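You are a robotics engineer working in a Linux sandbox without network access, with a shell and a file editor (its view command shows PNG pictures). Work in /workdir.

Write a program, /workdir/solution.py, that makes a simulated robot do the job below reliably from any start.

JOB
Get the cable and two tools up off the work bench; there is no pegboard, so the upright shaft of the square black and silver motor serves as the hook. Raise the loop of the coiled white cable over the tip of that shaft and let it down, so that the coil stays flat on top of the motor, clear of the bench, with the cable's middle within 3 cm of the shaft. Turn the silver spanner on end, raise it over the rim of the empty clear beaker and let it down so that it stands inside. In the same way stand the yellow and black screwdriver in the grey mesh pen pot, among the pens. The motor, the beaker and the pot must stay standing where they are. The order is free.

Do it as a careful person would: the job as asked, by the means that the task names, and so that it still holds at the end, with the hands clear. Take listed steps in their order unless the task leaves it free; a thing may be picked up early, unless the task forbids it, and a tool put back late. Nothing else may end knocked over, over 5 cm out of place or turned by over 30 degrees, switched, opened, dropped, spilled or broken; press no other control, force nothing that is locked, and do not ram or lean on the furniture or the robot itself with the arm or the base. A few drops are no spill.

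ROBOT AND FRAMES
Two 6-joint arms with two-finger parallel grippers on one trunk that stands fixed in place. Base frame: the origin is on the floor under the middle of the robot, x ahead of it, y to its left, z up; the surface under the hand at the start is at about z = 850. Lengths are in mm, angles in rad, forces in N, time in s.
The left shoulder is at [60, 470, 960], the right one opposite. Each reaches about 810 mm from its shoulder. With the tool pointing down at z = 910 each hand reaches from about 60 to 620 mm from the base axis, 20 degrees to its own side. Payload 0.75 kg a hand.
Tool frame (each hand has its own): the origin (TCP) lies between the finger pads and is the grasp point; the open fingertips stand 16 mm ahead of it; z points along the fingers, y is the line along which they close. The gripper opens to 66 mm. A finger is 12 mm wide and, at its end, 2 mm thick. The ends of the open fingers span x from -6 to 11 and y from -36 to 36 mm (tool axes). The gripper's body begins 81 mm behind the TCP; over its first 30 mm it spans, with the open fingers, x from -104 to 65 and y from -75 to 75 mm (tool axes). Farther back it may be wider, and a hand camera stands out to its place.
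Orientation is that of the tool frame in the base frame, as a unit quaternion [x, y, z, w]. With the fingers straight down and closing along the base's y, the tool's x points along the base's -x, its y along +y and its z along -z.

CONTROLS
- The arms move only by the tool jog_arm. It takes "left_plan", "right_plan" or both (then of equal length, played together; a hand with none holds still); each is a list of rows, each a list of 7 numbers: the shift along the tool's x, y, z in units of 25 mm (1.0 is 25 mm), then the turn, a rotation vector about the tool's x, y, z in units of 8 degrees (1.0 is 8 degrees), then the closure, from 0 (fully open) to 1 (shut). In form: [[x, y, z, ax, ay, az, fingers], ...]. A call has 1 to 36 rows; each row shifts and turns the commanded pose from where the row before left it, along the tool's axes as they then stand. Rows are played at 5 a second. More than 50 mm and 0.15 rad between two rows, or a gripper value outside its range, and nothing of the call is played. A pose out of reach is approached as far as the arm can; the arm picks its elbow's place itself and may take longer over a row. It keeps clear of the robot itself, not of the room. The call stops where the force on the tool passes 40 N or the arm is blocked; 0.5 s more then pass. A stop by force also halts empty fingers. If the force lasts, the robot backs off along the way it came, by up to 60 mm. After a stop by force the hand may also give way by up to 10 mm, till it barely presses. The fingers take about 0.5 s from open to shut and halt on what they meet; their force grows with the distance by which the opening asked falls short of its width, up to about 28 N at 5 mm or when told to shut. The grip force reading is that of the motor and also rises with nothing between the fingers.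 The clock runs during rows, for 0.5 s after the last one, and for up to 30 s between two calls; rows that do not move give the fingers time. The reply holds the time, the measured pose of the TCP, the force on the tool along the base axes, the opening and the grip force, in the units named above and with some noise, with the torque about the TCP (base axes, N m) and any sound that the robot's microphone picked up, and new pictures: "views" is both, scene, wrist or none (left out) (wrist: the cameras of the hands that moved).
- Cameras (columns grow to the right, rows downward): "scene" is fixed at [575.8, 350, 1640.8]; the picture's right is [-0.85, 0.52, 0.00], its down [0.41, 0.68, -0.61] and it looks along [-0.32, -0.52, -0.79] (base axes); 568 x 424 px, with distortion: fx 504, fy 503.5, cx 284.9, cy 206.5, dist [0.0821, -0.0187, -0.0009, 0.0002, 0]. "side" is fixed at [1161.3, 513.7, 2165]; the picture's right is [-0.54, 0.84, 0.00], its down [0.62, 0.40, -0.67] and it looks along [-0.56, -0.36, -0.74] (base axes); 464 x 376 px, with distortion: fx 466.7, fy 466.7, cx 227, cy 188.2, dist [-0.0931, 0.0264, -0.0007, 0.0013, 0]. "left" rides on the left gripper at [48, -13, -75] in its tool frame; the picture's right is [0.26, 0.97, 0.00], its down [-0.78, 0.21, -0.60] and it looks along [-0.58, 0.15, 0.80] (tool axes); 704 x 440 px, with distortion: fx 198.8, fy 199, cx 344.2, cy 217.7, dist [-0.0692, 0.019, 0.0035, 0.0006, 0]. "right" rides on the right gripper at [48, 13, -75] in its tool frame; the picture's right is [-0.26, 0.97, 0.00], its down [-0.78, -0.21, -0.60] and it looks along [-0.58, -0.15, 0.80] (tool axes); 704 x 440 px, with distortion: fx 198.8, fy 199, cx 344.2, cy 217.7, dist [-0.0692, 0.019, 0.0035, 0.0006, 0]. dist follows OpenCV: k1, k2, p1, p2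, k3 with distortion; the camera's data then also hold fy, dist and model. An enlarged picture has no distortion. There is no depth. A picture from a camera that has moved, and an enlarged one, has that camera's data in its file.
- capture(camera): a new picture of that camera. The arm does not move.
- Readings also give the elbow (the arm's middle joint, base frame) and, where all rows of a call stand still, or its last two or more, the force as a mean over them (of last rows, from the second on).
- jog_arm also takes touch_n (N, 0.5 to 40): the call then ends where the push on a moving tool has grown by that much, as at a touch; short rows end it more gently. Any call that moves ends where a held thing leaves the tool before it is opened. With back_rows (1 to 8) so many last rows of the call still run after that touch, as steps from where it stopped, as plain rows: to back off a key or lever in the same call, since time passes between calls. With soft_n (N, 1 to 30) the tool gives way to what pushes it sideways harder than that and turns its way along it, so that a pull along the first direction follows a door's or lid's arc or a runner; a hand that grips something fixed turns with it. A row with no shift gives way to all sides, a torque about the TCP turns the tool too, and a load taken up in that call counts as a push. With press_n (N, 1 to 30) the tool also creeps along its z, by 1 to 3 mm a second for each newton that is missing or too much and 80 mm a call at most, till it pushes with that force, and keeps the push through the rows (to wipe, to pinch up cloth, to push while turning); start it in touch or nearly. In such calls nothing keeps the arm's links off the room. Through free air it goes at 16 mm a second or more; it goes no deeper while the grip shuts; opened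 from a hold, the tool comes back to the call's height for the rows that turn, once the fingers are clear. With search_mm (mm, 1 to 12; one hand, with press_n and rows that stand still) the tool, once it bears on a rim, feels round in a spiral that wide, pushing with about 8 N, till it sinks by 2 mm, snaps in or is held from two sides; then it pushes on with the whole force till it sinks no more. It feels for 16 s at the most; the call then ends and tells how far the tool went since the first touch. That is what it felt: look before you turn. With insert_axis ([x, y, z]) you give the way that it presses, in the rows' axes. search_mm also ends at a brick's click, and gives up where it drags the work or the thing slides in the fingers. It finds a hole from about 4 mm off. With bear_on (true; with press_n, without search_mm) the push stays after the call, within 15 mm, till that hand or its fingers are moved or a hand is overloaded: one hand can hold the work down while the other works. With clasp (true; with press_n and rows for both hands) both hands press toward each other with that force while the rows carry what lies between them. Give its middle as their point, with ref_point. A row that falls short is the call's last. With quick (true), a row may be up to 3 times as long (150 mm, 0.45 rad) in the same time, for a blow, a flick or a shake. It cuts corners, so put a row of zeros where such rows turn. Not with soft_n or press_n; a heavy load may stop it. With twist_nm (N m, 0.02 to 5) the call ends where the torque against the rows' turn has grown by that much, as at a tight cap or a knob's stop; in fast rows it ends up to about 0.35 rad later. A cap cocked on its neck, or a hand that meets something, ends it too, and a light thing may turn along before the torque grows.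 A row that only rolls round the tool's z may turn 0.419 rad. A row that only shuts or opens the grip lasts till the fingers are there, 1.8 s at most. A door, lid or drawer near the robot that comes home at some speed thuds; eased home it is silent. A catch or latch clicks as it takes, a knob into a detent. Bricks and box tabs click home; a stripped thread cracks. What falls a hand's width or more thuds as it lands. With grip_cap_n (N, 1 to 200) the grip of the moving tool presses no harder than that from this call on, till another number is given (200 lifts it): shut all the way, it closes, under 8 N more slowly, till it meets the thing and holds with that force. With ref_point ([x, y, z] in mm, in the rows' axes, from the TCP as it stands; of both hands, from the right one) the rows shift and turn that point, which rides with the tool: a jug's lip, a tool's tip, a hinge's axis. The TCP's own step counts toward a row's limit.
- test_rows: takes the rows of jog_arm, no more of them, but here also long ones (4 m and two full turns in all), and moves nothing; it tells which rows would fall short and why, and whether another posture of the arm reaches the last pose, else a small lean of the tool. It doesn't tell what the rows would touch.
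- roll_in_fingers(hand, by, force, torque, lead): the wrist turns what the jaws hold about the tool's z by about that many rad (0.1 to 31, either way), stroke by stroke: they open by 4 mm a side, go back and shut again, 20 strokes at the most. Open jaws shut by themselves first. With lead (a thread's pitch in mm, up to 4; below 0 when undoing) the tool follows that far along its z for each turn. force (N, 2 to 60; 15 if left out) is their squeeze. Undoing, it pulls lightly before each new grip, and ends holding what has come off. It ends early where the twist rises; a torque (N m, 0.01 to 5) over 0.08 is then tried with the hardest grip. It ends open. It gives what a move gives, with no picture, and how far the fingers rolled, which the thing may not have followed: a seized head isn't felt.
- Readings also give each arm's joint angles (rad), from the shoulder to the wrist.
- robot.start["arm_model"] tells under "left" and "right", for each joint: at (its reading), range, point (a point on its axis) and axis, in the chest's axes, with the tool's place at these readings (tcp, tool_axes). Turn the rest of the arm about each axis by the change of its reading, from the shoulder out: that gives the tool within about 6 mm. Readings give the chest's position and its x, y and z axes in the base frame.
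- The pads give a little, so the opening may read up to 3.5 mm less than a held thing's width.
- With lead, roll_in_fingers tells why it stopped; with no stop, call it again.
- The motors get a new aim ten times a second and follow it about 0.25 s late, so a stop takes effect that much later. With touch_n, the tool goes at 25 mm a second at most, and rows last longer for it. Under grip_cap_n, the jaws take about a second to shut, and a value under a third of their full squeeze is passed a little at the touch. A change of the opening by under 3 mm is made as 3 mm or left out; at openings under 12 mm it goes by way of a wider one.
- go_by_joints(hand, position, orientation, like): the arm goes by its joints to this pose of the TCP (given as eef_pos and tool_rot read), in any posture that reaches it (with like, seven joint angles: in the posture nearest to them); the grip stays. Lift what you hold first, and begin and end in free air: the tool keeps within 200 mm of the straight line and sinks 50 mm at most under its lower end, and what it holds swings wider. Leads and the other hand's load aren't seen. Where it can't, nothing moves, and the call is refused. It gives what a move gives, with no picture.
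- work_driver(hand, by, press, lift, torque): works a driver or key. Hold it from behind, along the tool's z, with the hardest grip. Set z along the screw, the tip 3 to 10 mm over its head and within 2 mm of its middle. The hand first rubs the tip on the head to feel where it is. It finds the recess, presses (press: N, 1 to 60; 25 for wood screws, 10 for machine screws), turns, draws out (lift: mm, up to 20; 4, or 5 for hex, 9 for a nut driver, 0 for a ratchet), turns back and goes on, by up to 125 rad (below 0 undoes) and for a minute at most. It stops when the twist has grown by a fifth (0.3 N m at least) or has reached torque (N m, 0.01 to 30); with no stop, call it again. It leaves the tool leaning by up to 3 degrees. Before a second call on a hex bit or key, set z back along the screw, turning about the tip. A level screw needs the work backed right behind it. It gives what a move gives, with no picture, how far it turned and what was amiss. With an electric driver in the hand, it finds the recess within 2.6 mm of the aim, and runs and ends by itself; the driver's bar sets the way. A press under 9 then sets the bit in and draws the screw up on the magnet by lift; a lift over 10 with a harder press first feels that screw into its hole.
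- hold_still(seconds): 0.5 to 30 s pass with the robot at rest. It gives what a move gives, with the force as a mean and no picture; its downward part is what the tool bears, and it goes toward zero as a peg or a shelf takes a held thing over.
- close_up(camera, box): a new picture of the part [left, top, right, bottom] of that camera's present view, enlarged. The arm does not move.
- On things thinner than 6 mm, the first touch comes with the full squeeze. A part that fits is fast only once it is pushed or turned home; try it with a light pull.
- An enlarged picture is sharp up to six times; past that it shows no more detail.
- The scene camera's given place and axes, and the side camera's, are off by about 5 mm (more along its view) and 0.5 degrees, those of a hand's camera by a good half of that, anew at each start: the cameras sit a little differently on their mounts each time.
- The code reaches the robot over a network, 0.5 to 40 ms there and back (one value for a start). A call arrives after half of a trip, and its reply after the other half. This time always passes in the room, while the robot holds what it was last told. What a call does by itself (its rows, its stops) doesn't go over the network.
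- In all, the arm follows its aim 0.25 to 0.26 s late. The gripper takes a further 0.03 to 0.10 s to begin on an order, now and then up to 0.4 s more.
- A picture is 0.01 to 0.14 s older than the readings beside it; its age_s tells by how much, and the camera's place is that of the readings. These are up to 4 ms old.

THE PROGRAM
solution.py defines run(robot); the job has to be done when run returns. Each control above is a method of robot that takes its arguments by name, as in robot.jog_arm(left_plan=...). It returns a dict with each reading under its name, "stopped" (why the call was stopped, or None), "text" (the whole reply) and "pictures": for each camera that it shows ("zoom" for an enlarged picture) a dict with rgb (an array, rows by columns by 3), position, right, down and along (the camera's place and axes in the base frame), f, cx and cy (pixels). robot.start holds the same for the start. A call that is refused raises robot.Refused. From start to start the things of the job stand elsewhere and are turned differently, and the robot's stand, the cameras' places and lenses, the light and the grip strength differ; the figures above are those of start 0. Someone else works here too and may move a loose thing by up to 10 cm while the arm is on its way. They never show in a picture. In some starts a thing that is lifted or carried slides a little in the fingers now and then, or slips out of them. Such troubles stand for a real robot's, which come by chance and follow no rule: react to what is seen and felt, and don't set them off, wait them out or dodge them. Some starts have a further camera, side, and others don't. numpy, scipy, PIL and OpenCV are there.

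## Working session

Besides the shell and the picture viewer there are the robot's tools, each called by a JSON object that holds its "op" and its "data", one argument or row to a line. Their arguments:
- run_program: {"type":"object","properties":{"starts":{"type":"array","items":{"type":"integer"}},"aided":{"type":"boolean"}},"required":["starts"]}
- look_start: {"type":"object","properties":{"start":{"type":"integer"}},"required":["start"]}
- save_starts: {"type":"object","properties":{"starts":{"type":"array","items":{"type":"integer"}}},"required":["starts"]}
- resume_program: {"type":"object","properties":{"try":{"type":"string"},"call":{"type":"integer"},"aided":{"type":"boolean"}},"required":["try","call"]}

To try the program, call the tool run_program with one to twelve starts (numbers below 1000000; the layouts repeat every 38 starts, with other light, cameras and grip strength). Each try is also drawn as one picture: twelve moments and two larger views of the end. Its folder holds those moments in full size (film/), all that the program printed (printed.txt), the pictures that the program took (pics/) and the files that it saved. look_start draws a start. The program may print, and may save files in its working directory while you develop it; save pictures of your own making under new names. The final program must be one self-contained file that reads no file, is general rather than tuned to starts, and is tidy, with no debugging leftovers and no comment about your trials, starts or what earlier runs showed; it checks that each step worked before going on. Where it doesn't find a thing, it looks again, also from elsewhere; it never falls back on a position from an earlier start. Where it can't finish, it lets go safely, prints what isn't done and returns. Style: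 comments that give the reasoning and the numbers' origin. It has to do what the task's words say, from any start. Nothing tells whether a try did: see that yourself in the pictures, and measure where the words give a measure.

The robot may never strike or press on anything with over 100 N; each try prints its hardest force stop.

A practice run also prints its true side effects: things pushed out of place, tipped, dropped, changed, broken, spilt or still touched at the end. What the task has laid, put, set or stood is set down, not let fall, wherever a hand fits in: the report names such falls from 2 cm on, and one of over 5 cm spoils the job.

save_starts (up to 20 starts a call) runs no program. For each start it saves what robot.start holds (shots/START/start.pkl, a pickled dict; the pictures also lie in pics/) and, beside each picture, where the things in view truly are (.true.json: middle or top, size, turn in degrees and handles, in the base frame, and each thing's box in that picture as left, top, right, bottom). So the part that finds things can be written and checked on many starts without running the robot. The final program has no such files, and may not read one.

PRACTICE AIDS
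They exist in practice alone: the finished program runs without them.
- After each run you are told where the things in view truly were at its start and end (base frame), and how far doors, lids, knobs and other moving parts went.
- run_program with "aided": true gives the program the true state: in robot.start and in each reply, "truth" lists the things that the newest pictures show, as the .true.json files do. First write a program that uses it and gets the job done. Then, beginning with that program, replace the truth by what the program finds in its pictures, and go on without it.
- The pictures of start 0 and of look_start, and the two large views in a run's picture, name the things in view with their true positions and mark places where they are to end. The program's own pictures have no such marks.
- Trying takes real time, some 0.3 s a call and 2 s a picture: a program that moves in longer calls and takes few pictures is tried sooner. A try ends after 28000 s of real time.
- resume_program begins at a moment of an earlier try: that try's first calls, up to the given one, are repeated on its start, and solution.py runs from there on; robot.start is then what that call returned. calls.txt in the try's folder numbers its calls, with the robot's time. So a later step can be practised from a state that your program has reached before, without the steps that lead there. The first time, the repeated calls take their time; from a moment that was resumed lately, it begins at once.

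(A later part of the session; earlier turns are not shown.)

```bash
cd /workdir; cat tmp/ev.txt | head -150; ls -la dev dev/src; ps aux | grep python | head
```

```text
dev:
total 88
drwxr-xr-x 4 agent agent 4096 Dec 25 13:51 .
drwxr-xr-x 8 agent agent 4096 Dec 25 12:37 ..
-rw-r--r-- 1 agent agent 5240 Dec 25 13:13 aided.py
-rw-r--r-- 1 agent agent 4267 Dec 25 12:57 base0.py
-rw-r--r-- 1 agent agent 1156 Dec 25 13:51 dbg.py
-rw-r--r-- 1 agent agent 2740 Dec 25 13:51 evglob.py
-rw-r--r-- 1 agent agent 1442 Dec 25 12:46 exp1.py
-rw-r--r-- 1 agent agent   48 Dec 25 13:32 geo.py
-rw-r--r-- 1 agent agent 1870 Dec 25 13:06 hand.py
-rw-r--r-- 1 agent agent  350 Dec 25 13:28 lg.py
-rw-r--r-- 1 agent agent  816 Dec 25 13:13 logger.py
-rw-r--r-- 1 agent agent  454 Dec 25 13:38 mod.py
-rw-r--r-- 1 agent agent 1872 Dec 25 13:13 plantest.py
-rw-r--r-- 1 agent agent 8734 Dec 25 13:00 sfm.py
drwxr-xr-x 2 agent agent 4096 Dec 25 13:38 src
drwxr-xr-x 2 agent agent 4096 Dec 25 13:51 src_old1
-rw-r--r-- 1 agent agent  986 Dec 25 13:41 tune.py
-rw-r--r-- 1 agent agent 1586 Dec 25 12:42 util.py

dev/src:
total 44
drwxr-xr-x 2 agent agent  4096 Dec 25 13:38 .
drwxr-xr-x 4 agent agent  4096 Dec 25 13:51 ..
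-rw-r--r-- 1 agent agent  5730 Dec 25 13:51 a_geom.py
-rw-r--r-- 1 agent agent 11939 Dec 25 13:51 b_see.py
-rw-r--r-- 1 agent agent  3691 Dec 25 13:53 c_arm.py
-rw-r--r-- 1 agent agent 10753 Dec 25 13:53 d_plan.py
agent     2202  0.0  0.0   4320  2596 ?        S    13:55   0:00 grep python
```

```bash
cd /workdir/dev; cat src/a_geom.py
```

```text
import itertools
from dataclasses import dataclass

import cv2
import numpy as np
from scipy.spatial import ConvexHull
from scipy.spatial.transform import Rotation

BENCH = 850.0
UP = np.array([0.0, 0.0, 1.0])
RING_R, RING_TUBE, RING_TO_MIDDLE = 30.0, 5.5, 21.5
MOTOR_H, SHAFT_H = 70.0, 94.0
RIM = {"beaker": (34.5, 95.0), "pot": (38.5, 97.0)}
FLOOR = 4.0
LENGTH = {"spanner": 172.0, "screwdriver": 204.0}
REST = {"cable": 6.0, "spanner": 4.0, "screwdriver": 15.0}
TARGET = {"cable": "motor", "spanner": "beaker", "screwdriver": "pot"}


def unit(v):
    return v / np.linalg.norm(v, axis=-1, keepdims=True)


def level(angle):
    return np.array([np.cos(angle), np.sin(angle), 0.0])


def bearing(v):
    return np.arctan2(v[1], v[0])


def rot_y(a):
    c, s = np.cos(a), np.sin(a)
    return np.array([[c, 0, s], [0, 1, 0], [-s, 0, c]])


def rot_z(a):
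    c, s = np.cos(a), np.sin(a)
    return np.array([[c, -s, 0], [s, c, 0], [0, 0, 1]])


def turn(vector):
    return Rotation.from_rotvec(vector).as_matrix()


def turn_between(a, b):
    return Rotation.from_matrix(b @ a.T).as_rotvec()


def flat_distance(a, b):
    return np.linalg.norm((a - b)[:2])


@dataclass
class Pose:
    p: np.ndarray
    R: np.ndarray

    def __matmul__(self, other):
        return Pose(self.p + self.R @ other.p, self.R @ other.R)

    def inverse(self):
        return Pose(-self.R.T @ self.p, self.R.T)

    def apply(self, points):
        return self.p + np.asarray(points, float) @ self.R.T

    def shifted(self, by):
        return Pose(self.p + by, self.R)

    def toward(self, other, t):
        return Pose(self.p + t * (other.p - self.p), turn(t * turn_between(self.R, other.R)) @ self.R)


def lying(x, y, z, yaw):
    return Pose(np.array([x, y, z], float), rot_z(yaw))


def pen_rods():
    return [(15.5 * level(a) + FLOOR * UP, 41 * level(a) + 144 * UP, 5) for a in np.radians([0, 120, 240])]


BODY = {
    "cable": [((0, 0, -6), (0, 0, 8), 35), ((35, 12, 0), (88, 12, 0), 7), ((35, -12, 0), (88, -12, 0), 7)],
    "spanner": [((-87, 0, 0), (87, 0, 0), 6), ((-73, 0, -3), (-73, 0, 4), 15), ((77, 0, -3), (77, 0, 5), 11)],
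    "screwdriver": [((-102, 0, 0), (11, 0, 0), 17), ((11, 0, 0), (102, 0, 0), 3)],
    "motor": [((0, 0, 0), (0, 0, MOTOR_H), 38), ((0, 0, 0), (0, 0, SHAFT_H), 4)],
    "beaker": [((0, 0, 0), (0, 0, 95), 38)],
    "pot": [((0, 0, 0), (0, 0, 98), 41)] + pen_rods(),
    "stood tool": [((0, 0, 95), (0, 0, 195), 70)],
}


def rods(name, pose):
    return [(pose.apply(a), pose.apply(b), r) for a, b, r in BODY[name]]


def rod_distance(points, rod):
    a, b, radius = rod
    length = np.linalg.norm(b - a)
    offset = points - (a + b) / 2
    along = offset @ ((b - a) / length)
    radial = np.sqrt(np.maximum((offset ** 2).sum(-1) - along ** 2, 0)) - radius
    axial = np.abs(along) - length / 2
    return np.hypot(np.maximum(radial, 0), np.maximum(axial, 0)) + np.minimum(np.maximum(radial, axial), 0)


def carried_balls(name):
    if name == "cable":
        ring = [(*RING_R * level(a), RING_TUBE) for a in np.arange(12) * np.pi / 6]
        return np.array(ring + [(x, y, 0, 6) for x in (58, 80) for y in (-13, 13)])
    half = LENGTH[name] / 2
    return np.array([(x, 0, 0, (17 if x < 11 else 3) if name == "screwdriver" else 10)
                     for x in np.linspace(-half + 10, half - 4, 12)])


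UPPER_ARM, FOREARM, HAND, KINK = 305.9, 300.0, 199.7, 0.1974
JOINT_LOW = np.array([-3.05, -1.81, 0.45, -3.05, 0.2, -3.05])
JOINT_HIGH = np.array([3.05, 1.22, 2.75, 3.05, 2.19, 3.05])


def forward(shoulder, q):
    heading = rot_z(q[0])
    elbow = shoulder + UPPER_ARM * (heading @ rot_y(q[1] + KINK))[:, 2]
    forearm = heading @ rot_y(q[1] + q[2])
    R = forearm @ rot_z(q[3]) @ rot_y(q[4]) @ rot_z(q[5])
    return Pose(elbow + FOREARM * forearm[:, 2] + HAND * R[:, 2], R), elbow


def inverse(shoulder, pose):
    w = pose.p - HAND * pose.R[:, 2] - shoulder
    bend = np.arccos(np.clip((w @ w - UPPER_ARM ** 2 - FOREARM ** 2) / (2 * UPPER_ARM * FOREARM), -1, 1))
    lift = (np.arctan2(np.hypot(w[0], w[1]), w[2]) - KINK
            - np.arctan2(FOREARM * np.sin(bend), UPPER_ARM + FOREARM * np.cos(bend)))
    M = (rot_z(bearing(w)) @ rot_y(lift + bend + KINK)).T @ pose.R
    return np.array([bearing(w), lift, bend + KINK, np.arctan2(M[1, 2], M[0, 2]),
                     np.arccos(np.clip(M[2, 2], -1, 1)), np.arctan2(M[2, 1], -M[2, 0])])


def joint_room(q):
    return min((q - JOINT_LOW).min(), (JOINT_HIGH - q).min())


def pointing(heading, lean=0.0, flipped=False):
    return rot_z(heading) @ rot_y(np.pi - lean) @ rot_z(np.pi * flipped)


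def hand_blocks(side, opening):
    def block(*ends):
        return np.array([[x, y, end[4]] for end in ends for x in end[:2] for y in end[2:4]], float)

    blocks = []
    for sign in (1, -1):
        tip, root = sign * (opening / 2 + np.array([[0, 2], [0, 21]]))
        blocks += [block((-5, 7, *tip, 16), (-29, 31, *root, -50)), block((-29, 31, *root, -50), (-24, 26, *root, -81))]
    y = 13 if side == "right" else -13
    return blocks + [block((-27, 27, -75, 75, -81), (-27, 27, -75, 75, -106)),
                     block((46, 65, y - 9, y + 9, -73), (27, 65, y - 9, y + 9, -95)),
                     block((-104, -60, -22, 22, -88), (-104, -25, -22, 22, -132)),
                     block((-25, 25, -30, 30, -106), (-25, 25, -30, 30, -220))]


def fill(block, spacing=16):
    corners = block.reshape(2, 2, 2, 3)
    weights = []
    for axis in range(3):
        edge = np.linalg.norm(np.diff(corners, axis=axis), axis=-1).max()
        t = np.linspace(0, 1, int(edge / spacing) + 2)
        weights.append(np.stack([1 - t, t], 1))
    return np.einsum("ai,bj,ck,ijkx->abcx", *weights, corners).reshape(-1, 3)
```

```bash
cd /workdir/dev; cat src/b_see.py
```

```text
EDGE, EDGE_ACROSS, LIGHT, SHINE, SHADE, YELLOW, CAP = range(7)


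class View:
    def __init__(self, picture, hidden=()):
        self.rgb = picture["rgb"]
        self.place = np.array(picture["position"], float)
        self.axes = np.array([picture[key] for key in ("right", "down", "along")], float)
        self.focal = np.array([picture["f"], picture.get("fy", picture["f"])])
        self.centre = np.array([picture["cx"], picture["cy"]])
        self.dist = picture.get("dist", np.zeros(5))
        self.size = np.array(self.rgb.shape[1::-1])
        self.clear = np.full(self.rgb.shape[:2], 255, np.uint8)
        for points in hidden:
            pixels = self.project(points)
            pixels = pixels[pixels[:, 0] > -1e4]
            if len(pixels) > 2:
                cv2.fillConvexPoly(self.clear, cv2.convexHull(pixels.astype(np.int32)), 0)

    def project(self, points):
        seen = (np.asarray(points, float) - self.place) @ self.axes.T
        x, y = np.moveaxis(seen[..., :2] / np.maximum(seen[..., 2:], 1e-3), -1, 0)
        k1, k2, p1, p2, k3 = self.dist
        r2 = x * x + y * y
        gain = 1 + r2 * (k1 + r2 * (k2 + r2 * k3))
        bent = np.stack([x * gain + 2 * p1 * x * y + p2 * (r2 + 2 * x * x),
                         y * gain + 2 * p2 * x * y + p1 * (r2 + 2 * y * y)], -1)
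        limit = 2.2 * ((np.maximum(self.centre, self.size - self.centre) / self.focal) ** 2).sum()
        return np.where((r2 < limit)[..., None], self.centre + self.focal * bent, -1e5)

    def share(self, points):
        pixels = self.project(points).astype(np.float32)[None]
        return (cv2.remap(self.clear, pixels, None, cv2.INTER_NEAREST) > 0).mean()


def blur(image, sigma):
    return cv2.GaussianBlur(image, (0, 0), sigma)


def cues(rgb, clear, grain):
    log = np.log(rgb + 12)
    usual = (log[clear] if clear.any() else log[0])[::7]
    log = log - np.median(usual - usual.mean(1, keepdims=True), 0)
    bright = blur(log.mean(2), 0.7)
    gx, gy = (cv2.Sobel(bright, cv2.CV_32F, *order, scale=1 / 8) for order in ((1, 0), (0, 1)))
    xx, yy, xy = (blur(product, 0.9) for product in (gx * gx, gy * gy, gx * gy))
    energy = xx + yy + 0.02 ** 2
    light = np.tanh((bright - np.median(usual.mean(1))) / 0.5)
    disc = cv2.getStructuringElement(cv2.MORPH_ELLIPSE, (2 * round(4 / grain) + 1,) * 2)
    shine, shade = (np.tanh(cv2.morphologyEx(bright, hat, disc) / 0.1) for hat in (cv2.MORPH_TOPHAT, cv2.MORPH_BLACKHAT))
    r, g, b = np.moveaxis(blur(log, 1.0), -1, 0)
    yellow = np.clip((g - b - np.abs(r - g - 0.1) - 0.1) / 0.25, 0, 1)
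    cap = np.clip((np.maximum(r - np.maximum(g, b), b - r) - 0.15) / 0.25, 0, 1)
    return (xx - yy) / energy, 2 * xy / energy, light, shine, shade, yellow, cap


class Patch:
    def __init__(self, view, centre, radius):
        self.view = view
        along = unit(centre - view.place)
        right = unit(np.cross(view.axes[1], along))
        self.axes = np.array([right, np.cross(along, right), along])
        distance = np.linalg.norm(centre - view.place)
        grain = np.clip(distance / view.focal[0], 1.0, 1.8)
        self.focal, self.half = distance / grain, int(radius / grain)
        steps = np.arange(-self.half, self.half + 1) / self.focal
        rays = along + steps[None, :, None] * right + steps[:, None, None] * self.axes[1]
        pixels = view.project(view.place + rays).astype(np.float32)
        shrink = view.focal[0] / self.focal
        source = blur(view.rgb, 0.4 * shrink) if shrink > 1.3 else view.rgb
        self.rgb = cv2.remap(source, pixels, None, cv2.INTER_LINEAR, borderMode=cv2.BORDER_REPLICATE).astype(np.float32)
        clear = cv2.erode(cv2.remap(view.clear, pixels, None, cv2.INTER_NEAREST), np.ones((5, 5), np.uint8)) > 0
        clear[[0, -1]] = clear[:, [0, -1]] = False
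        self.cues = np.concatenate([cue * clear for cue in cues(self.rgb, clear, grain)]).astype(np.float32)

    def score(self, model, R, places):
        points, tangents = model.points @ R.T, model.tangents @ R.T
        rays = points + places.mean(0) - self.view.place
        across = unit(np.cross(tangents, rays) + 1e-9)
        points = points + model.offsets[:, None] * across + model.lifts[:, None] * np.cross(tangents, across)
        points, rays, tangents = points @ self.axes.T, rays @ self.axes.T, tangents @ self.axes.T
        run = tangents[:, :2] * rays[:, 2:] - rays[:, :2] * tangents[:, 2:]
        double = 2 * np.arctan2(run[:, 1], run[:, 0])
        weights = model.weights * np.select([model.cues == EDGE, model.cues == EDGE_ACROSS],
                                            [-np.cos(double), -np.sin(double)], 1)
        origins, points = ((places - self.view.place) @ self.axes.T).astype(np.float32), points.astype(np.float32)
        scale = np.float32(self.focal) / np.maximum(origins[:, 2:] + points[:, 2], 1)
        u = (origins[:, :1] + points[:, 0]) * scale + self.half
        v = np.clip((origins[:, 1:2] + points[:, 1]) * scale + self.half, 0, 2 * self.half)
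        v += (model.cues * (2 * self.half + 1)).astype(np.float32)
        return cv2.remap(self.cues, u, v, cv2.INTER_LINEAR) @ weights.astype(np.float32)


def segment(a, b, count, thick=0):
    points = np.linspace(a, b, count)
    return [(point, unit(points[-1] - points[0]), thick) for point in points]


def axis(low, high, count, thick=0, y=0):
    return segment((low, y, 0), (high, y, 0), count, thick)


def circle(centre, radius, count, span=(0, 360)):
    angles = np.radians(span[0] + (np.arange(count) + 0.5) / count * (span[1] - span[0]))
    return [(centre + radius * level(a), level(a + np.pi / 2), 0) for a in angles]


def square(half, z, count):
    corners = [half * 2 ** 0.5 * level(a) + z * UP for a in np.radians([45, 135, 225, 315, 45])]
    return [spot for a, b in zip(corners, corners[1:]) for spot in segment(a + (b - a) / 6, b + (a - b) / 6, count)]


def pens(low, high, count):
    return [spot for a, b, _ in pen_rods() for spot in segment(a + low * (b - a), a + high * (b - a), count)]


class Model:
    def __init__(self, period, *parts):
        rows, self.marks = [], []
        for spots, *marks in parts:
            for cue, offset, weight in marks:
                self.marks.append((cue, offset, weight))
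                sides = {-offset, offset}
                channels = (EDGE, EDGE_ACROSS) if cue == EDGE else (cue,)
                rows += [(*point, *tangent, side, max(thick ** 2 - side ** 2, 0) ** 0.5, channel,
                          weight / len(spots) / len(sides), len(self.marks) - 1)
                         for (point, tangent, thick), side, channel in itertools.product(spots, sides, channels)]
        table = np.array(rows)
        self.points, self.tangents = table[:, :3], table[:, 3:6]
        self.offsets, self.lifts, self.cues = table[:, 6], table[:, 7], table[:, 8].astype(int)
        counted = (self.cues != EDGE_ACROSS) & (table[:, 9] > 0)
        self.weights = table[:, 9] / table[counted, 9].sum()
        self.part = table[:, 10].astype(int)
        self.outline = self.points[counted]
        self.reach = np.hypot(*self.outline[:, :2].T).max()
        self.period = np.radians(period)


MODELS = {
    "cable": Model(
        360,
        (circle((0, 0, 0), RING_R, 14, (-70, 250)), (EDGE, RING_TUBE, 3), (LIGHT, 0, 4), (LIGHT, 10, -4)),
        (axis(57, 71, 2, y=12.5) + axis(57, 71, 2, y=-12.5), (EDGE, 6, 1.2), (LIGHT, 0, 1.8), (LIGHT, 12, -1))),
    "spanner": Model(
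        360,
        (segment((-52, 7.5, 0), (60, 5.2, 0), 7) + segment((-52, -7.5, 0), (60, -5.2, 0), 7), (EDGE, 0, 2)),
        (axis(-52, 60, 6), (LIGHT, 2, 1.5), (SHINE, 3, 1), (LIGHT, 11, -0.7), (EDGE, 19, -0.5), (YELLOW, 0, -2)),
        (axis(-115, -97, 2) + axis(97, 115, 2), (EDGE, 5, -0.7)),
        (circle((75.5, 0, 1), 8.5, 8, (-140, 140)), (EDGE, 0, 2), (SHINE, 0, 0.3)),
        (circle((75.5, 0, 1), 2, 2), (SHINE, 0, -0.4), (SHADE, 0, 1)),
        (circle((-72, 0, 0), 12.5, 3, (50, 145)) + circle((-72, 0, 0), 12.5, 3, (-145, -50)),
         (EDGE, 0, 0.7), (SHINE, 0, 1.2), (LIGHT, 0, 0.3))),
    "screwdriver": Model(
        360,
        (axis(-96, -88, 2, 13), (YELLOW, 6, 2), (YELLOW, 23, -2)),
        (axis(-55, -25, 2, 16), (YELLOW, 0, -2), (LIGHT, 6, -0.3)),
        (axis(-6, 6, 2, 13), (YELLOW, 7, 3), (YELLOW, 21, -2)),
        (axis(-114, 24, 2), (YELLOW, 0, -2)),
        (axis(-85, 0, 5), (EDGE, 16, 1)),
        (axis(24, 96, 7), (EDGE, 2, 2), (SHINE, 0, 0.7))),
    "motor": Model(
        90,
        (square(27, MOTOR_H - 1, 3), (EDGE, 0, 4)),
        (square(21, MOTOR_H, 2), (LIGHT, 0, 3)),
        (square(34, MOTOR_H - 4, 2), (LIGHT, 0, -2)),
        (square(27, 3, 2), (EDGE, 0, 1.5)),
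        (square(24, 35, 2), (LIGHT, 0, -1)),
        (segment((0, 0, MOTOR_H + 5), (0, 0, SHAFT_H - 4), 2), (EDGE, 3.5, 1.3), (SHADE, 3, 0.7))),
    "beaker": Model(
        0,
        (circle((0, 0, 95), 34, 24), (EDGE, 0, 2.5), (SHADE, 0, 5), (SHADE, 4, -2.5), (SHINE, 0, -1)),
        (circle((0, 0, 2), 32, 12), (EDGE, 0, 1.2)),
        (segment((0, 0, 15), (0, 0, 80), 5), (EDGE, 32.5, 1.7), (SHADE, 32.5, 0.5))),
    "pot": Model(
        120,
        (circle((0, 0, 97), 39, 20), (EDGE, 0, 3), (SHINE, 0, 4), (SHINE, 4.5, -1.5)),
        (circle((0, 0, 3), 39, 12), (EDGE, 0, 2.5)),
        (pens(0.8, 0.95, 2), (CAP, 0, 3), (CAP, 10, -2), (EDGE, 4, 1.5), (LIGHT, 0, -1.5)),
        (pens(0.25, 0.65, 3), (EDGE, 3, 1.5), (LIGHT, 0, 1))),
}


def grid(spans, steps):
    axes = [np.arange(-int(span / step), int(span / step) + 1) * step for span, step in zip(spans, steps)]
    return np.stack(np.meshgrid(*axes, indexing="ij"), -1).reshape(-1, len(axes))


def fit(patch, name, pose, shift, twist, step=3.0, doubt=0.02):
    model = MODELS[name]
    spans = np.array([*shift, *twist], float)
    steps = step * np.array([1, 1, 1, *[1 / model.reach] * 3])
    best, window = np.zeros(6), spans
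    for _ in range(3):
        moves, turns = best[:3] + grid(window[:3], steps[:3]), best[3:] + grid(window[3:], steps[3:])
        scores = np.array([patch.score(model, turn(t) @ pose.R, pose.p + moves) for t in turns])
        away = ((moves / (spans[:3] + 1e-9)) ** 2).sum(1) + ((turns / (spans[3:] + 1e-9)) ** 2).sum(1)[:, None]
        k, n = np.unravel_index(np.argmax(scores - doubt * away), scores.shape)
        best = np.concatenate([moves[n], turns[k]])
        window, steps = 1.01 * steps * (spans > 0), steps / 2
    return float(scores[k, n]), Pose(pose.p + best[:3], turn(best[3:]) @ pose.R)


def search(patch, name, centre, spans, count=8):
    model, found = MODELS[name], []
    step = 6.0 / model.reach
    yaws = np.linspace(0, model.period, int(model.period / step) + 1, endpoint=False)
    tiles = np.ceil(np.array(spans) / 72).astype(int)
    half = np.array(spans) / tiles
    for i, j in np.ndindex(*tiles):
        places = centre + (*((2 * np.array([i, j]) + 1 - tiles) * half), 0) + grid((*(half + 2), 0), (4, 4, 1))
        if patch.view.share(places[::37]) == 0:
            continue
        scores = np.array([patch.score(model, rot_z(yaw), places) for yaw in yaws])
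        best, turned = scores.max(0), scores.argmax(0)
        for _ in range(3):
            n = best.argmax()
            found.append((best[n], Pose(places[n], rot_z(yaws[turned[n]]))))
            best[np.linalg.norm(places - places[n], axis=1) < 12] = -1
    found.sort(key=lambda item: -item[0])
    twist = (0, 0, step if model.period else 0)
    return sorted((fit(patch, name, pose, (4, 4, 0), twist, 2.0, 0) for _, pose in found[:count]), key=lambda item: -item[0])


def meet(sights, blur_mm, guess, spread):
    weight = np.diag(1 / np.array(spread, float) ** 2)
    pull = np.zeros(3)
    for camera, point in sights:
        ray = unit(point - camera)
        across = (np.eye(3) - np.outer(ray, ray)) / blur_mm ** 2
        weight, pull = weight + across, pull + across @ (point - guess)
    return guess + np.linalg.solve(weight, pull)
```

```bash
cd /workdir/dev; cat src/c_arm.py src/d_plan.py
```

```text
class Setback(Exception):
    pass


OPEN = 66.0


class Arm:
    def __init__(self, robot, side):
        self.robot, self.side = robot, side
        sign = 1 if side == "left" else -1
        start = robot.start
        self.shoulder = np.array(start["chest position"]) + start["arm_model"][side]["point"][1]
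        self.parked = Pose(np.array([190.0, 300 * sign, BENCH + 280]), pointing(-0.9 * sign))
        self.closure = 0.0
        self.shapes = {}
        self.read(start)
        self.aim = self.pose

    def read(self, reply):
        self.pose = Pose(np.array(reply[self.side + "_eef_pos"]),
                         Rotation.from_quat(reply[self.side + "_tool_rot"]).as_matrix())
        self.opening = reply[self.side + "_gripper_width"]

    def joints(self, pose):
        return inverse(self.shoulder, pose)

    def slack(self, pose):
        return joint_room(self.joints(pose))

    def shape(self, opening):
        key = round(opening / 4)
        if key not in self.shapes:
            blocks = [fill(b) for b in hand_blocks(self.side, 4 * key)]
            self.shapes[key] = np.concatenate(blocks[:4]), np.concatenate(blocks[4:])
        return self.shapes[key]

    def play(self, poses, closures=None, **options):
        rows, last = [], self.aim
        for pose, closure in zip(poses, closures or [self.closure] * len(poses)):
            step = last.inverse() @ pose
            rows.append([*(step.p / 25).tolist(), *(np.degrees(turn_between(np.eye(3), step.R)) / 8).tolist(), closure])
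            last = pose
        self.closure = rows[-1][6]
        for first in range(0, len(rows), 36):
            reply = self.robot.jog_arm(**{self.side + "_plan": rows[first:first + 36]}, views="none", **options)
            self.read(reply)
            if reply["stopped"]:
                self.aim = self.pose
                raise Setback(f"the {self.side} arm was {reply['stopped']}")
        self.aim = Pose(self.pose.p, last.R)

    def glide(self, poses, speed):
        sag = self.aim.R @ self.pose.R.T
        poses = [self.aim] + [Pose(pose.p, sag @ pose.R) for pose in poses]
        cost = np.cumsum([0] + [max(np.linalg.norm(b.p - a.p), 240 * np.linalg.norm(turn_between(a.R, b.R))) + 1e-6
                                for a, b in zip(poses, poses[1:])])
        count = int(1.5 * cost[-1] / speed) + 1
        t = np.arange(1, count + 1) / count
        places = np.interp((3 * t ** 2 - 2 * t ** 3) * cost[-1], cost, np.arange(len(poses)))
        first = np.minimum(places.astype(int), len(poses) - 2)
        self.play([poses[i].toward(poses[i + 1], s - i) for i, s in zip(first, places)])

    def move(self, pose, speed=18.0):
        self.glide([pose], speed)
        self.settle(pose)

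    def settle(self, pose):
        for _ in range(3):
            if flat_distance(pose.p, self.pose.p) < 2.5 and abs(pose.p[2] - self.pose.p[2]) < 8:
                break
            self.glide([pose], 18.0)

    def set_fingers(self, opening):
        self.play([self.aim] * 3, [1 - opening / OPEN] * 3)

    def press(self, rows, then_shut=False):
        closures = [self.closure] * rows + [1.0] * (5 * then_shut)
        self.play([self.aim] * len(closures), closures, press_n=2, insert_axis=(-UP @ self.aim.R).tolist())

    def lower(self, pose):
        for _ in range(8):
            height = self.pose.p[2]
            self.press(int(np.clip((height - pose.p[2]) / 3.2 + 3, 5, 12)))
            if height - self.pose.p[2] < 6 or self.pose.p[2] < pose.p[2] - 20:
                break
            if self.pose.p[2] > pose.p[2] + 15:
                self.settle(pose.shifted((self.pose.p - pose.p) * UP))
        return self.pose.p[2] - pose.p[2]
CLUTTER_TOP = BENCH + 80
ABOVE_ALL = BENCH + 160
SAFE_GAP = 8.0
GOOD_GAP = 30.0
GRIP_OPENING = {"cable": 34.0, "spanner": 42.0, "screwdriver": 62.0}
HELD_WIDTH = {"cable": (6, 16), "spanner": (8, 21), "screwdriver": (22, 38)}
LET_GO = {"cable": 20.0, "spanner": 40.0, "screwdriver": 56.0}


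class Room:
    def __init__(self, things, stood, arms, arm, without=()):
        self.arm = arm
        self.rods = [rod for name, pose in things.items() if name not in without for rod in rods(name, pose)]
        self.rods += [rod for name in stood for rod in rods("stood tool", things[name])]
        self.rods.append((np.zeros(3), 2000 * UP, 40))
        for other in arms:
            self.rods.append((other.shoulder - 130 * UP, other.shoulder + 40 * UP, 85))
            if other is not arm:
                tool = other.pose
                wrist = tool.apply((0, 0, -HAND))
                elbow = forward(other.shoulder, other.joints(tool))[1]
                self.rods += [(tool.apply((0, 0, 16)), tool.apply((0, 0, -81)), 70),
                              (tool.apply((-15, 0, -75)), tool.apply((-15, 0, -135)), 110),
                              (tool.p, wrist, 50), (wrist, elbow, 50), (elbow, other.shoulder, 50)]
        self.bounds = [(np.minimum(a, b) - r, np.maximum(a, b) + r) for a, b, r in self.rods]
        corners = [pose.p[:2] for pose in things.values()] + [a.shoulder[:2] for a in arms]
        self.sides = ConvexHull(corners + [(-100, 0)]).equations

    def over_clutter(self, points):
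        inside = 45 - (points[:, :2] @ self.sides[:, :2].T + self.sides[:, 2]).max(1)
        return np.maximum(np.maximum(inside, points[:, 2] - CLUTTER_TOP), SAFE_GAP).min()

    def limbs(self, tool, opening):
        fingers, body = (tool.apply(points) for points in self.arm.shape(opening))
        elbow = forward(self.arm.shoulder, self.arm.joints(tool))[1]
        return fingers, body, np.linspace(tool.apply((0, 0, -HAND)), elbow, 8)

    def ball_gap(self, points, radii):
        low, high = points.min(0) - 35 - GOOD_GAP, points.max(0) + 35 + GOOD_GAP
        near = [rod for rod, (a, b) in zip(self.rods, self.bounds) if (a < high).all() and (b > low).all()]
        return min([GOOD_GAP] + [(rod_distance(points, rod) - radii).min() for rod in near])

    def gap(self, tool, opening, load=None):
        fingers, body, forearm = self.limbs(tool, opening)
        gaps = [body[:, 2].min() - BENCH, self.over_clutter(body),
                self.ball_gap(np.concatenate([fingers, body]), 0), self.ball_gap(forearm, 35)]
        if load is not None:
            gaps.append(self.ball_gap(tool.apply(load[:, :3]), load[:, 3]))
        return min(gaps)

    def way(self, goal, opening, load=None):
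        arm = self.arm
        hanging = np.array([(0, 0, 16)] + ([] if load is None else list(load[:, :3])))

        def margins(poses):
            return (min(self.gap(pose, opening, load) for pose in poses),
                    min([ABOVE_ALL] + [pose.apply(hanging)[:, 2].min() for pose in poses]))

        q0, q1 = arm.joints(arm.pose), arm.joints(goal)
        t = np.linspace(0, 1, int(np.abs(q1 - q0).max() / 0.07) + 8)[1:-1]
        end_gap, end_height = margins([arm.pose, goal])
        options = []
        for arch in (0, 0.1, 0.2, 0.35, 0.5, 0.7):
            path = q0 + np.outer(t, q1 - q0)
            path[:, 1] -= arch * np.sin(np.pi * t) ** 0.6
            poses = [forward(arm.shoulder, q)[0] for q in path]
            gap, height = margins(poses)
            if gap > end_gap - 3 and height > end_height - 3:
                return poses + [goal]
            if gap > min(SAFE_GAP, end_gap - 3):
                options.append((gap + (height - end_height) / 3, poses))
        if not options:
            raise Setback("there is no free way for the arm")
        return max(options, key=lambda option: option[0])[1] + [goal]

    def clear_share(self, tool, camera, points):
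        fingers, body, forearm = self.limbs(tool, 20)
        solid = np.concatenate([fingers, body, forearm]) - camera
        radii = np.repeat([5, 12, 40], [len(fingers), len(body), len(forearm)])[:, None]
        along = solid @ unit(points - camera).T
        aside = (solid ** 2).sum(1)[:, None] - along ** 2
        hidden = ((aside < radii ** 2) & (along < np.linalg.norm(points - camera, axis=1))).any(0)
        return 1 - hidden.mean()


def raised(arm, pose, most):
    for lift in np.arange(most, 0, -10.0):
        if arm.slack(pose.shifted(lift * UP)) > 0.06:
            return pose.shifted(lift * UP)
    return pose


def lookout(arm, R, spot):
    for height, inward in itertools.product((ABOVE_ALL, ABOVE_ALL - 30, ABOVE_ALL - 60), range(0, 81, 20)):
        back = (height - spot[2]) / -R[2, 2] + 16
        pose = Pose(spot - back * R[:, 2] + inward * unit((arm.shoulder - spot) * (1, 1, 0)), R)
        if arm.slack(pose) > 0.06:
            return pose
    raise Setback("the hand cannot get a view of it")


def shortfall(gap):
    return np.inf if gap < SAFE_GAP - 4 else ((GOOD_GAP - gap) / 10) ** 2


def strain(arm, poses):
    slack = min(arm.slack(pose) for pose in poses)
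    return np.inf if slack < 0.08 else 30 * max(0.4 - slack, 0) ** 2


def grasps(name):
    half = GRIP_OPENING[name] / 2 + 2
    tips = np.array([(x, y, 16) for x in (-5, 7) for y in (-half, half)])

    def grasp(spot, heading, lean, flipped, roll=0.0):
        R = turn(roll * level(heading)) @ pointing(heading, lean, flipped)
        depth = (REST[name] + (tips @ R[2]).min() - R[2, 0]) / R[2, 2]
        return Pose(spot - R @ (1, 0, depth), R)

    if name == "cable":
        angles, leans = np.radians(np.arange(60, 301, 20)), np.radians([0, 12, 24, 32, 38])
        for angle, side, lean in itertools.product(angles, (1, -1), leans):
            cost = 2 * lean + 0.8 * (abs(angle - np.pi) - 0.9) ** 2
            yield cost, grasp(RING_R * level(angle), angle + side * np.pi / 2, lean, False)
        return
    if name == "spanner":
        spots, rolls = (-40, 40), (0,)
    else:
        spots, rolls = (-60, -70), np.radians([0, 10, -10, 18, -18])
    for spot, roll, lean, flipped in itertools.product(spots, rolls, np.radians([-20, -10, 0, 10, 20, 30]), (True, False)):
        cost = 4 * abs(lean) + 7 * abs(roll) + 0.7 * (not flipped) + 0.5 * (spot != spots[0])
        yield cost, grasp(np.array([spot, 0, 0]), np.pi * (spot > 0), lean, flipped, roll)


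TILT = {"spanner": np.radians(12), "screwdriver": np.radians(8)}
FOOT_BACK = {"spanner": 9.0, "screwdriver": 2.0}
HOVER = {"cable": 48.0, "spanner": 130.0, "screwdriver": 158.0}


@dataclass
class Placing:
    cost: float
    down: Pose
    above: Pose
    away: Pose


def tool_ends(name, held):
    end = 1 if name == "screwdriver" or held.R[:, 0] @ held.p > 0 else -1
    return np.outer((end, -end), (LENGTH[name] / 2, 0, 0))


def placings(name, held, target):
    if name == "cable":
        for yaw in np.radians(np.arange(0, 360, 15)):
            flat = rot_z(yaw) @ (np.eye(3) if held.R[2, 2] < 0 else np.diag([1.0, -1, -1]))
            off_finger = unit((flat @ held.R.T @ held.p) * (1, 1, 0))
            ring = Pose(target.p + (MOTOR_H + REST[name]) * UP - 8 * level(yaw) - 2 * off_finger, flat)
            down = ring @ held.inverse()
            yield Placing(0, down, down.shifted(HOVER[name] * UP), down.shifted(40 * UP))
        return
    tip, top = held.apply(tool_ends(name, held))
    along = unit(tip - top)
    across = unit(np.cross((0, 0, 1), along))
    in_hand = np.stack([along, across, np.cross(along, across)])
    askews = np.radians([0, 30, -30] if name == "screwdriver" else [0])
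    for heading, askew in itertools.product(np.radians(np.arange(0, 360, 15)), askews):
        toward = heading + askew
        cost = abs(askew)
        if name == "screwdriver":
            cost += (1 + np.cos(3 * (toward - bearing(target.R[:, 0])))) ** 2
        way = -np.cos(TILT[name]) * UP - np.sin(TILT[name]) * level(toward)
        side = unit(np.cross(level(heading), way))
        R = np.stack([way, side, np.cross(way, side)], 1) @ in_hand
        down = Pose(target.p + FLOOR * UP - FOOT_BACK[name] * level(toward) - R @ tip, R)
        yield Placing(cost, down, down.shifted(HOVER[name] * UP), down.shifted(-40 * R[:, 2] + 10 * UP))


def load_balls(name, held):
    balls = carried_balls(name)
    return np.column_stack([held.apply(balls[:, :3]), balls[:, 3]])


def best_placing(room, cameras, name, held, target, start, habit=0.15, limit=np.inf):
    arm, options = room.arm, []
    q0 = arm.joints(start)
    for placing in placings(name, held, target):
        q = arm.joints(placing.above)
        if joint_room(q) > 0.08:
            placing.cost += strain(arm, [placing.above, placing.down, placing.away]) + habit * np.abs(q - q0)[3:].sum()
            options.append(placing)
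    load = load_balls(name, held)
    mouth = target.apply([(*32 * level(a)[:2], 85) for a in np.arange(8) * np.pi / 4])
    best = None
    for placing in sorted(options, key=lambda option: option.cost):
        if placing.cost >= limit:
            break
        if name == "cable":
            plugs = placing.down.apply(load[-4:, :3])
            gap = min(room.gap(placing.above, LET_GO[name]) + 12, room.ball_gap(plugs, 6) + 12, room.over_clutter(plugs) + 8)
        else:
            gap = min(room.gap(placing.down, LET_GO[name]), room.gap(placing.away, LET_GO[name]) + 8)
        placing.cost += shortfall(min(gap, GOOD_GAP))
        if placing.cost >= limit:
            continue
        shares = [min(room.clear_share(placing.above, camera, points) for points in (placing.above.apply(load[:, :3]), mouth))
                  for camera in cameras]
        placing.cost += 8 * (1 - max(shares)) ** 2 + 2 * (1 - min(shares)) ** 2
        if placing.cost < limit:
            best, limit = placing, placing.cost
    return best


def best_grasp(rooms, cameras, name, thing, target, habit=0.0):
    options = []
    for room in rooms:
        for cost, grip in grasps(name):
            tool = thing @ grip
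            cost += strain(room.arm, [tool, tool.shifted(60 * UP)])
            options.append((cost + habit * np.linalg.norm(turn_between(room.arm.pose.R, tool.R)), room, grip))
    best, limit = None, np.inf
    for cost, room, grip in sorted(options, key=lambda option: option[0]):
        if cost >= limit:
            break
        tool = thing @ grip
        cost += shortfall(room.gap(tool, GRIP_OPENING[name]))
        placing = cost < limit and best_placing(room, cameras, name, grip.inverse(), target, tool, limit=limit - cost)
        if placing:
            best, limit = (room.arm, grip), cost + placing.cost
    if best is None:
        raise Setback("no hand can take it from where it lies")
    return best
```

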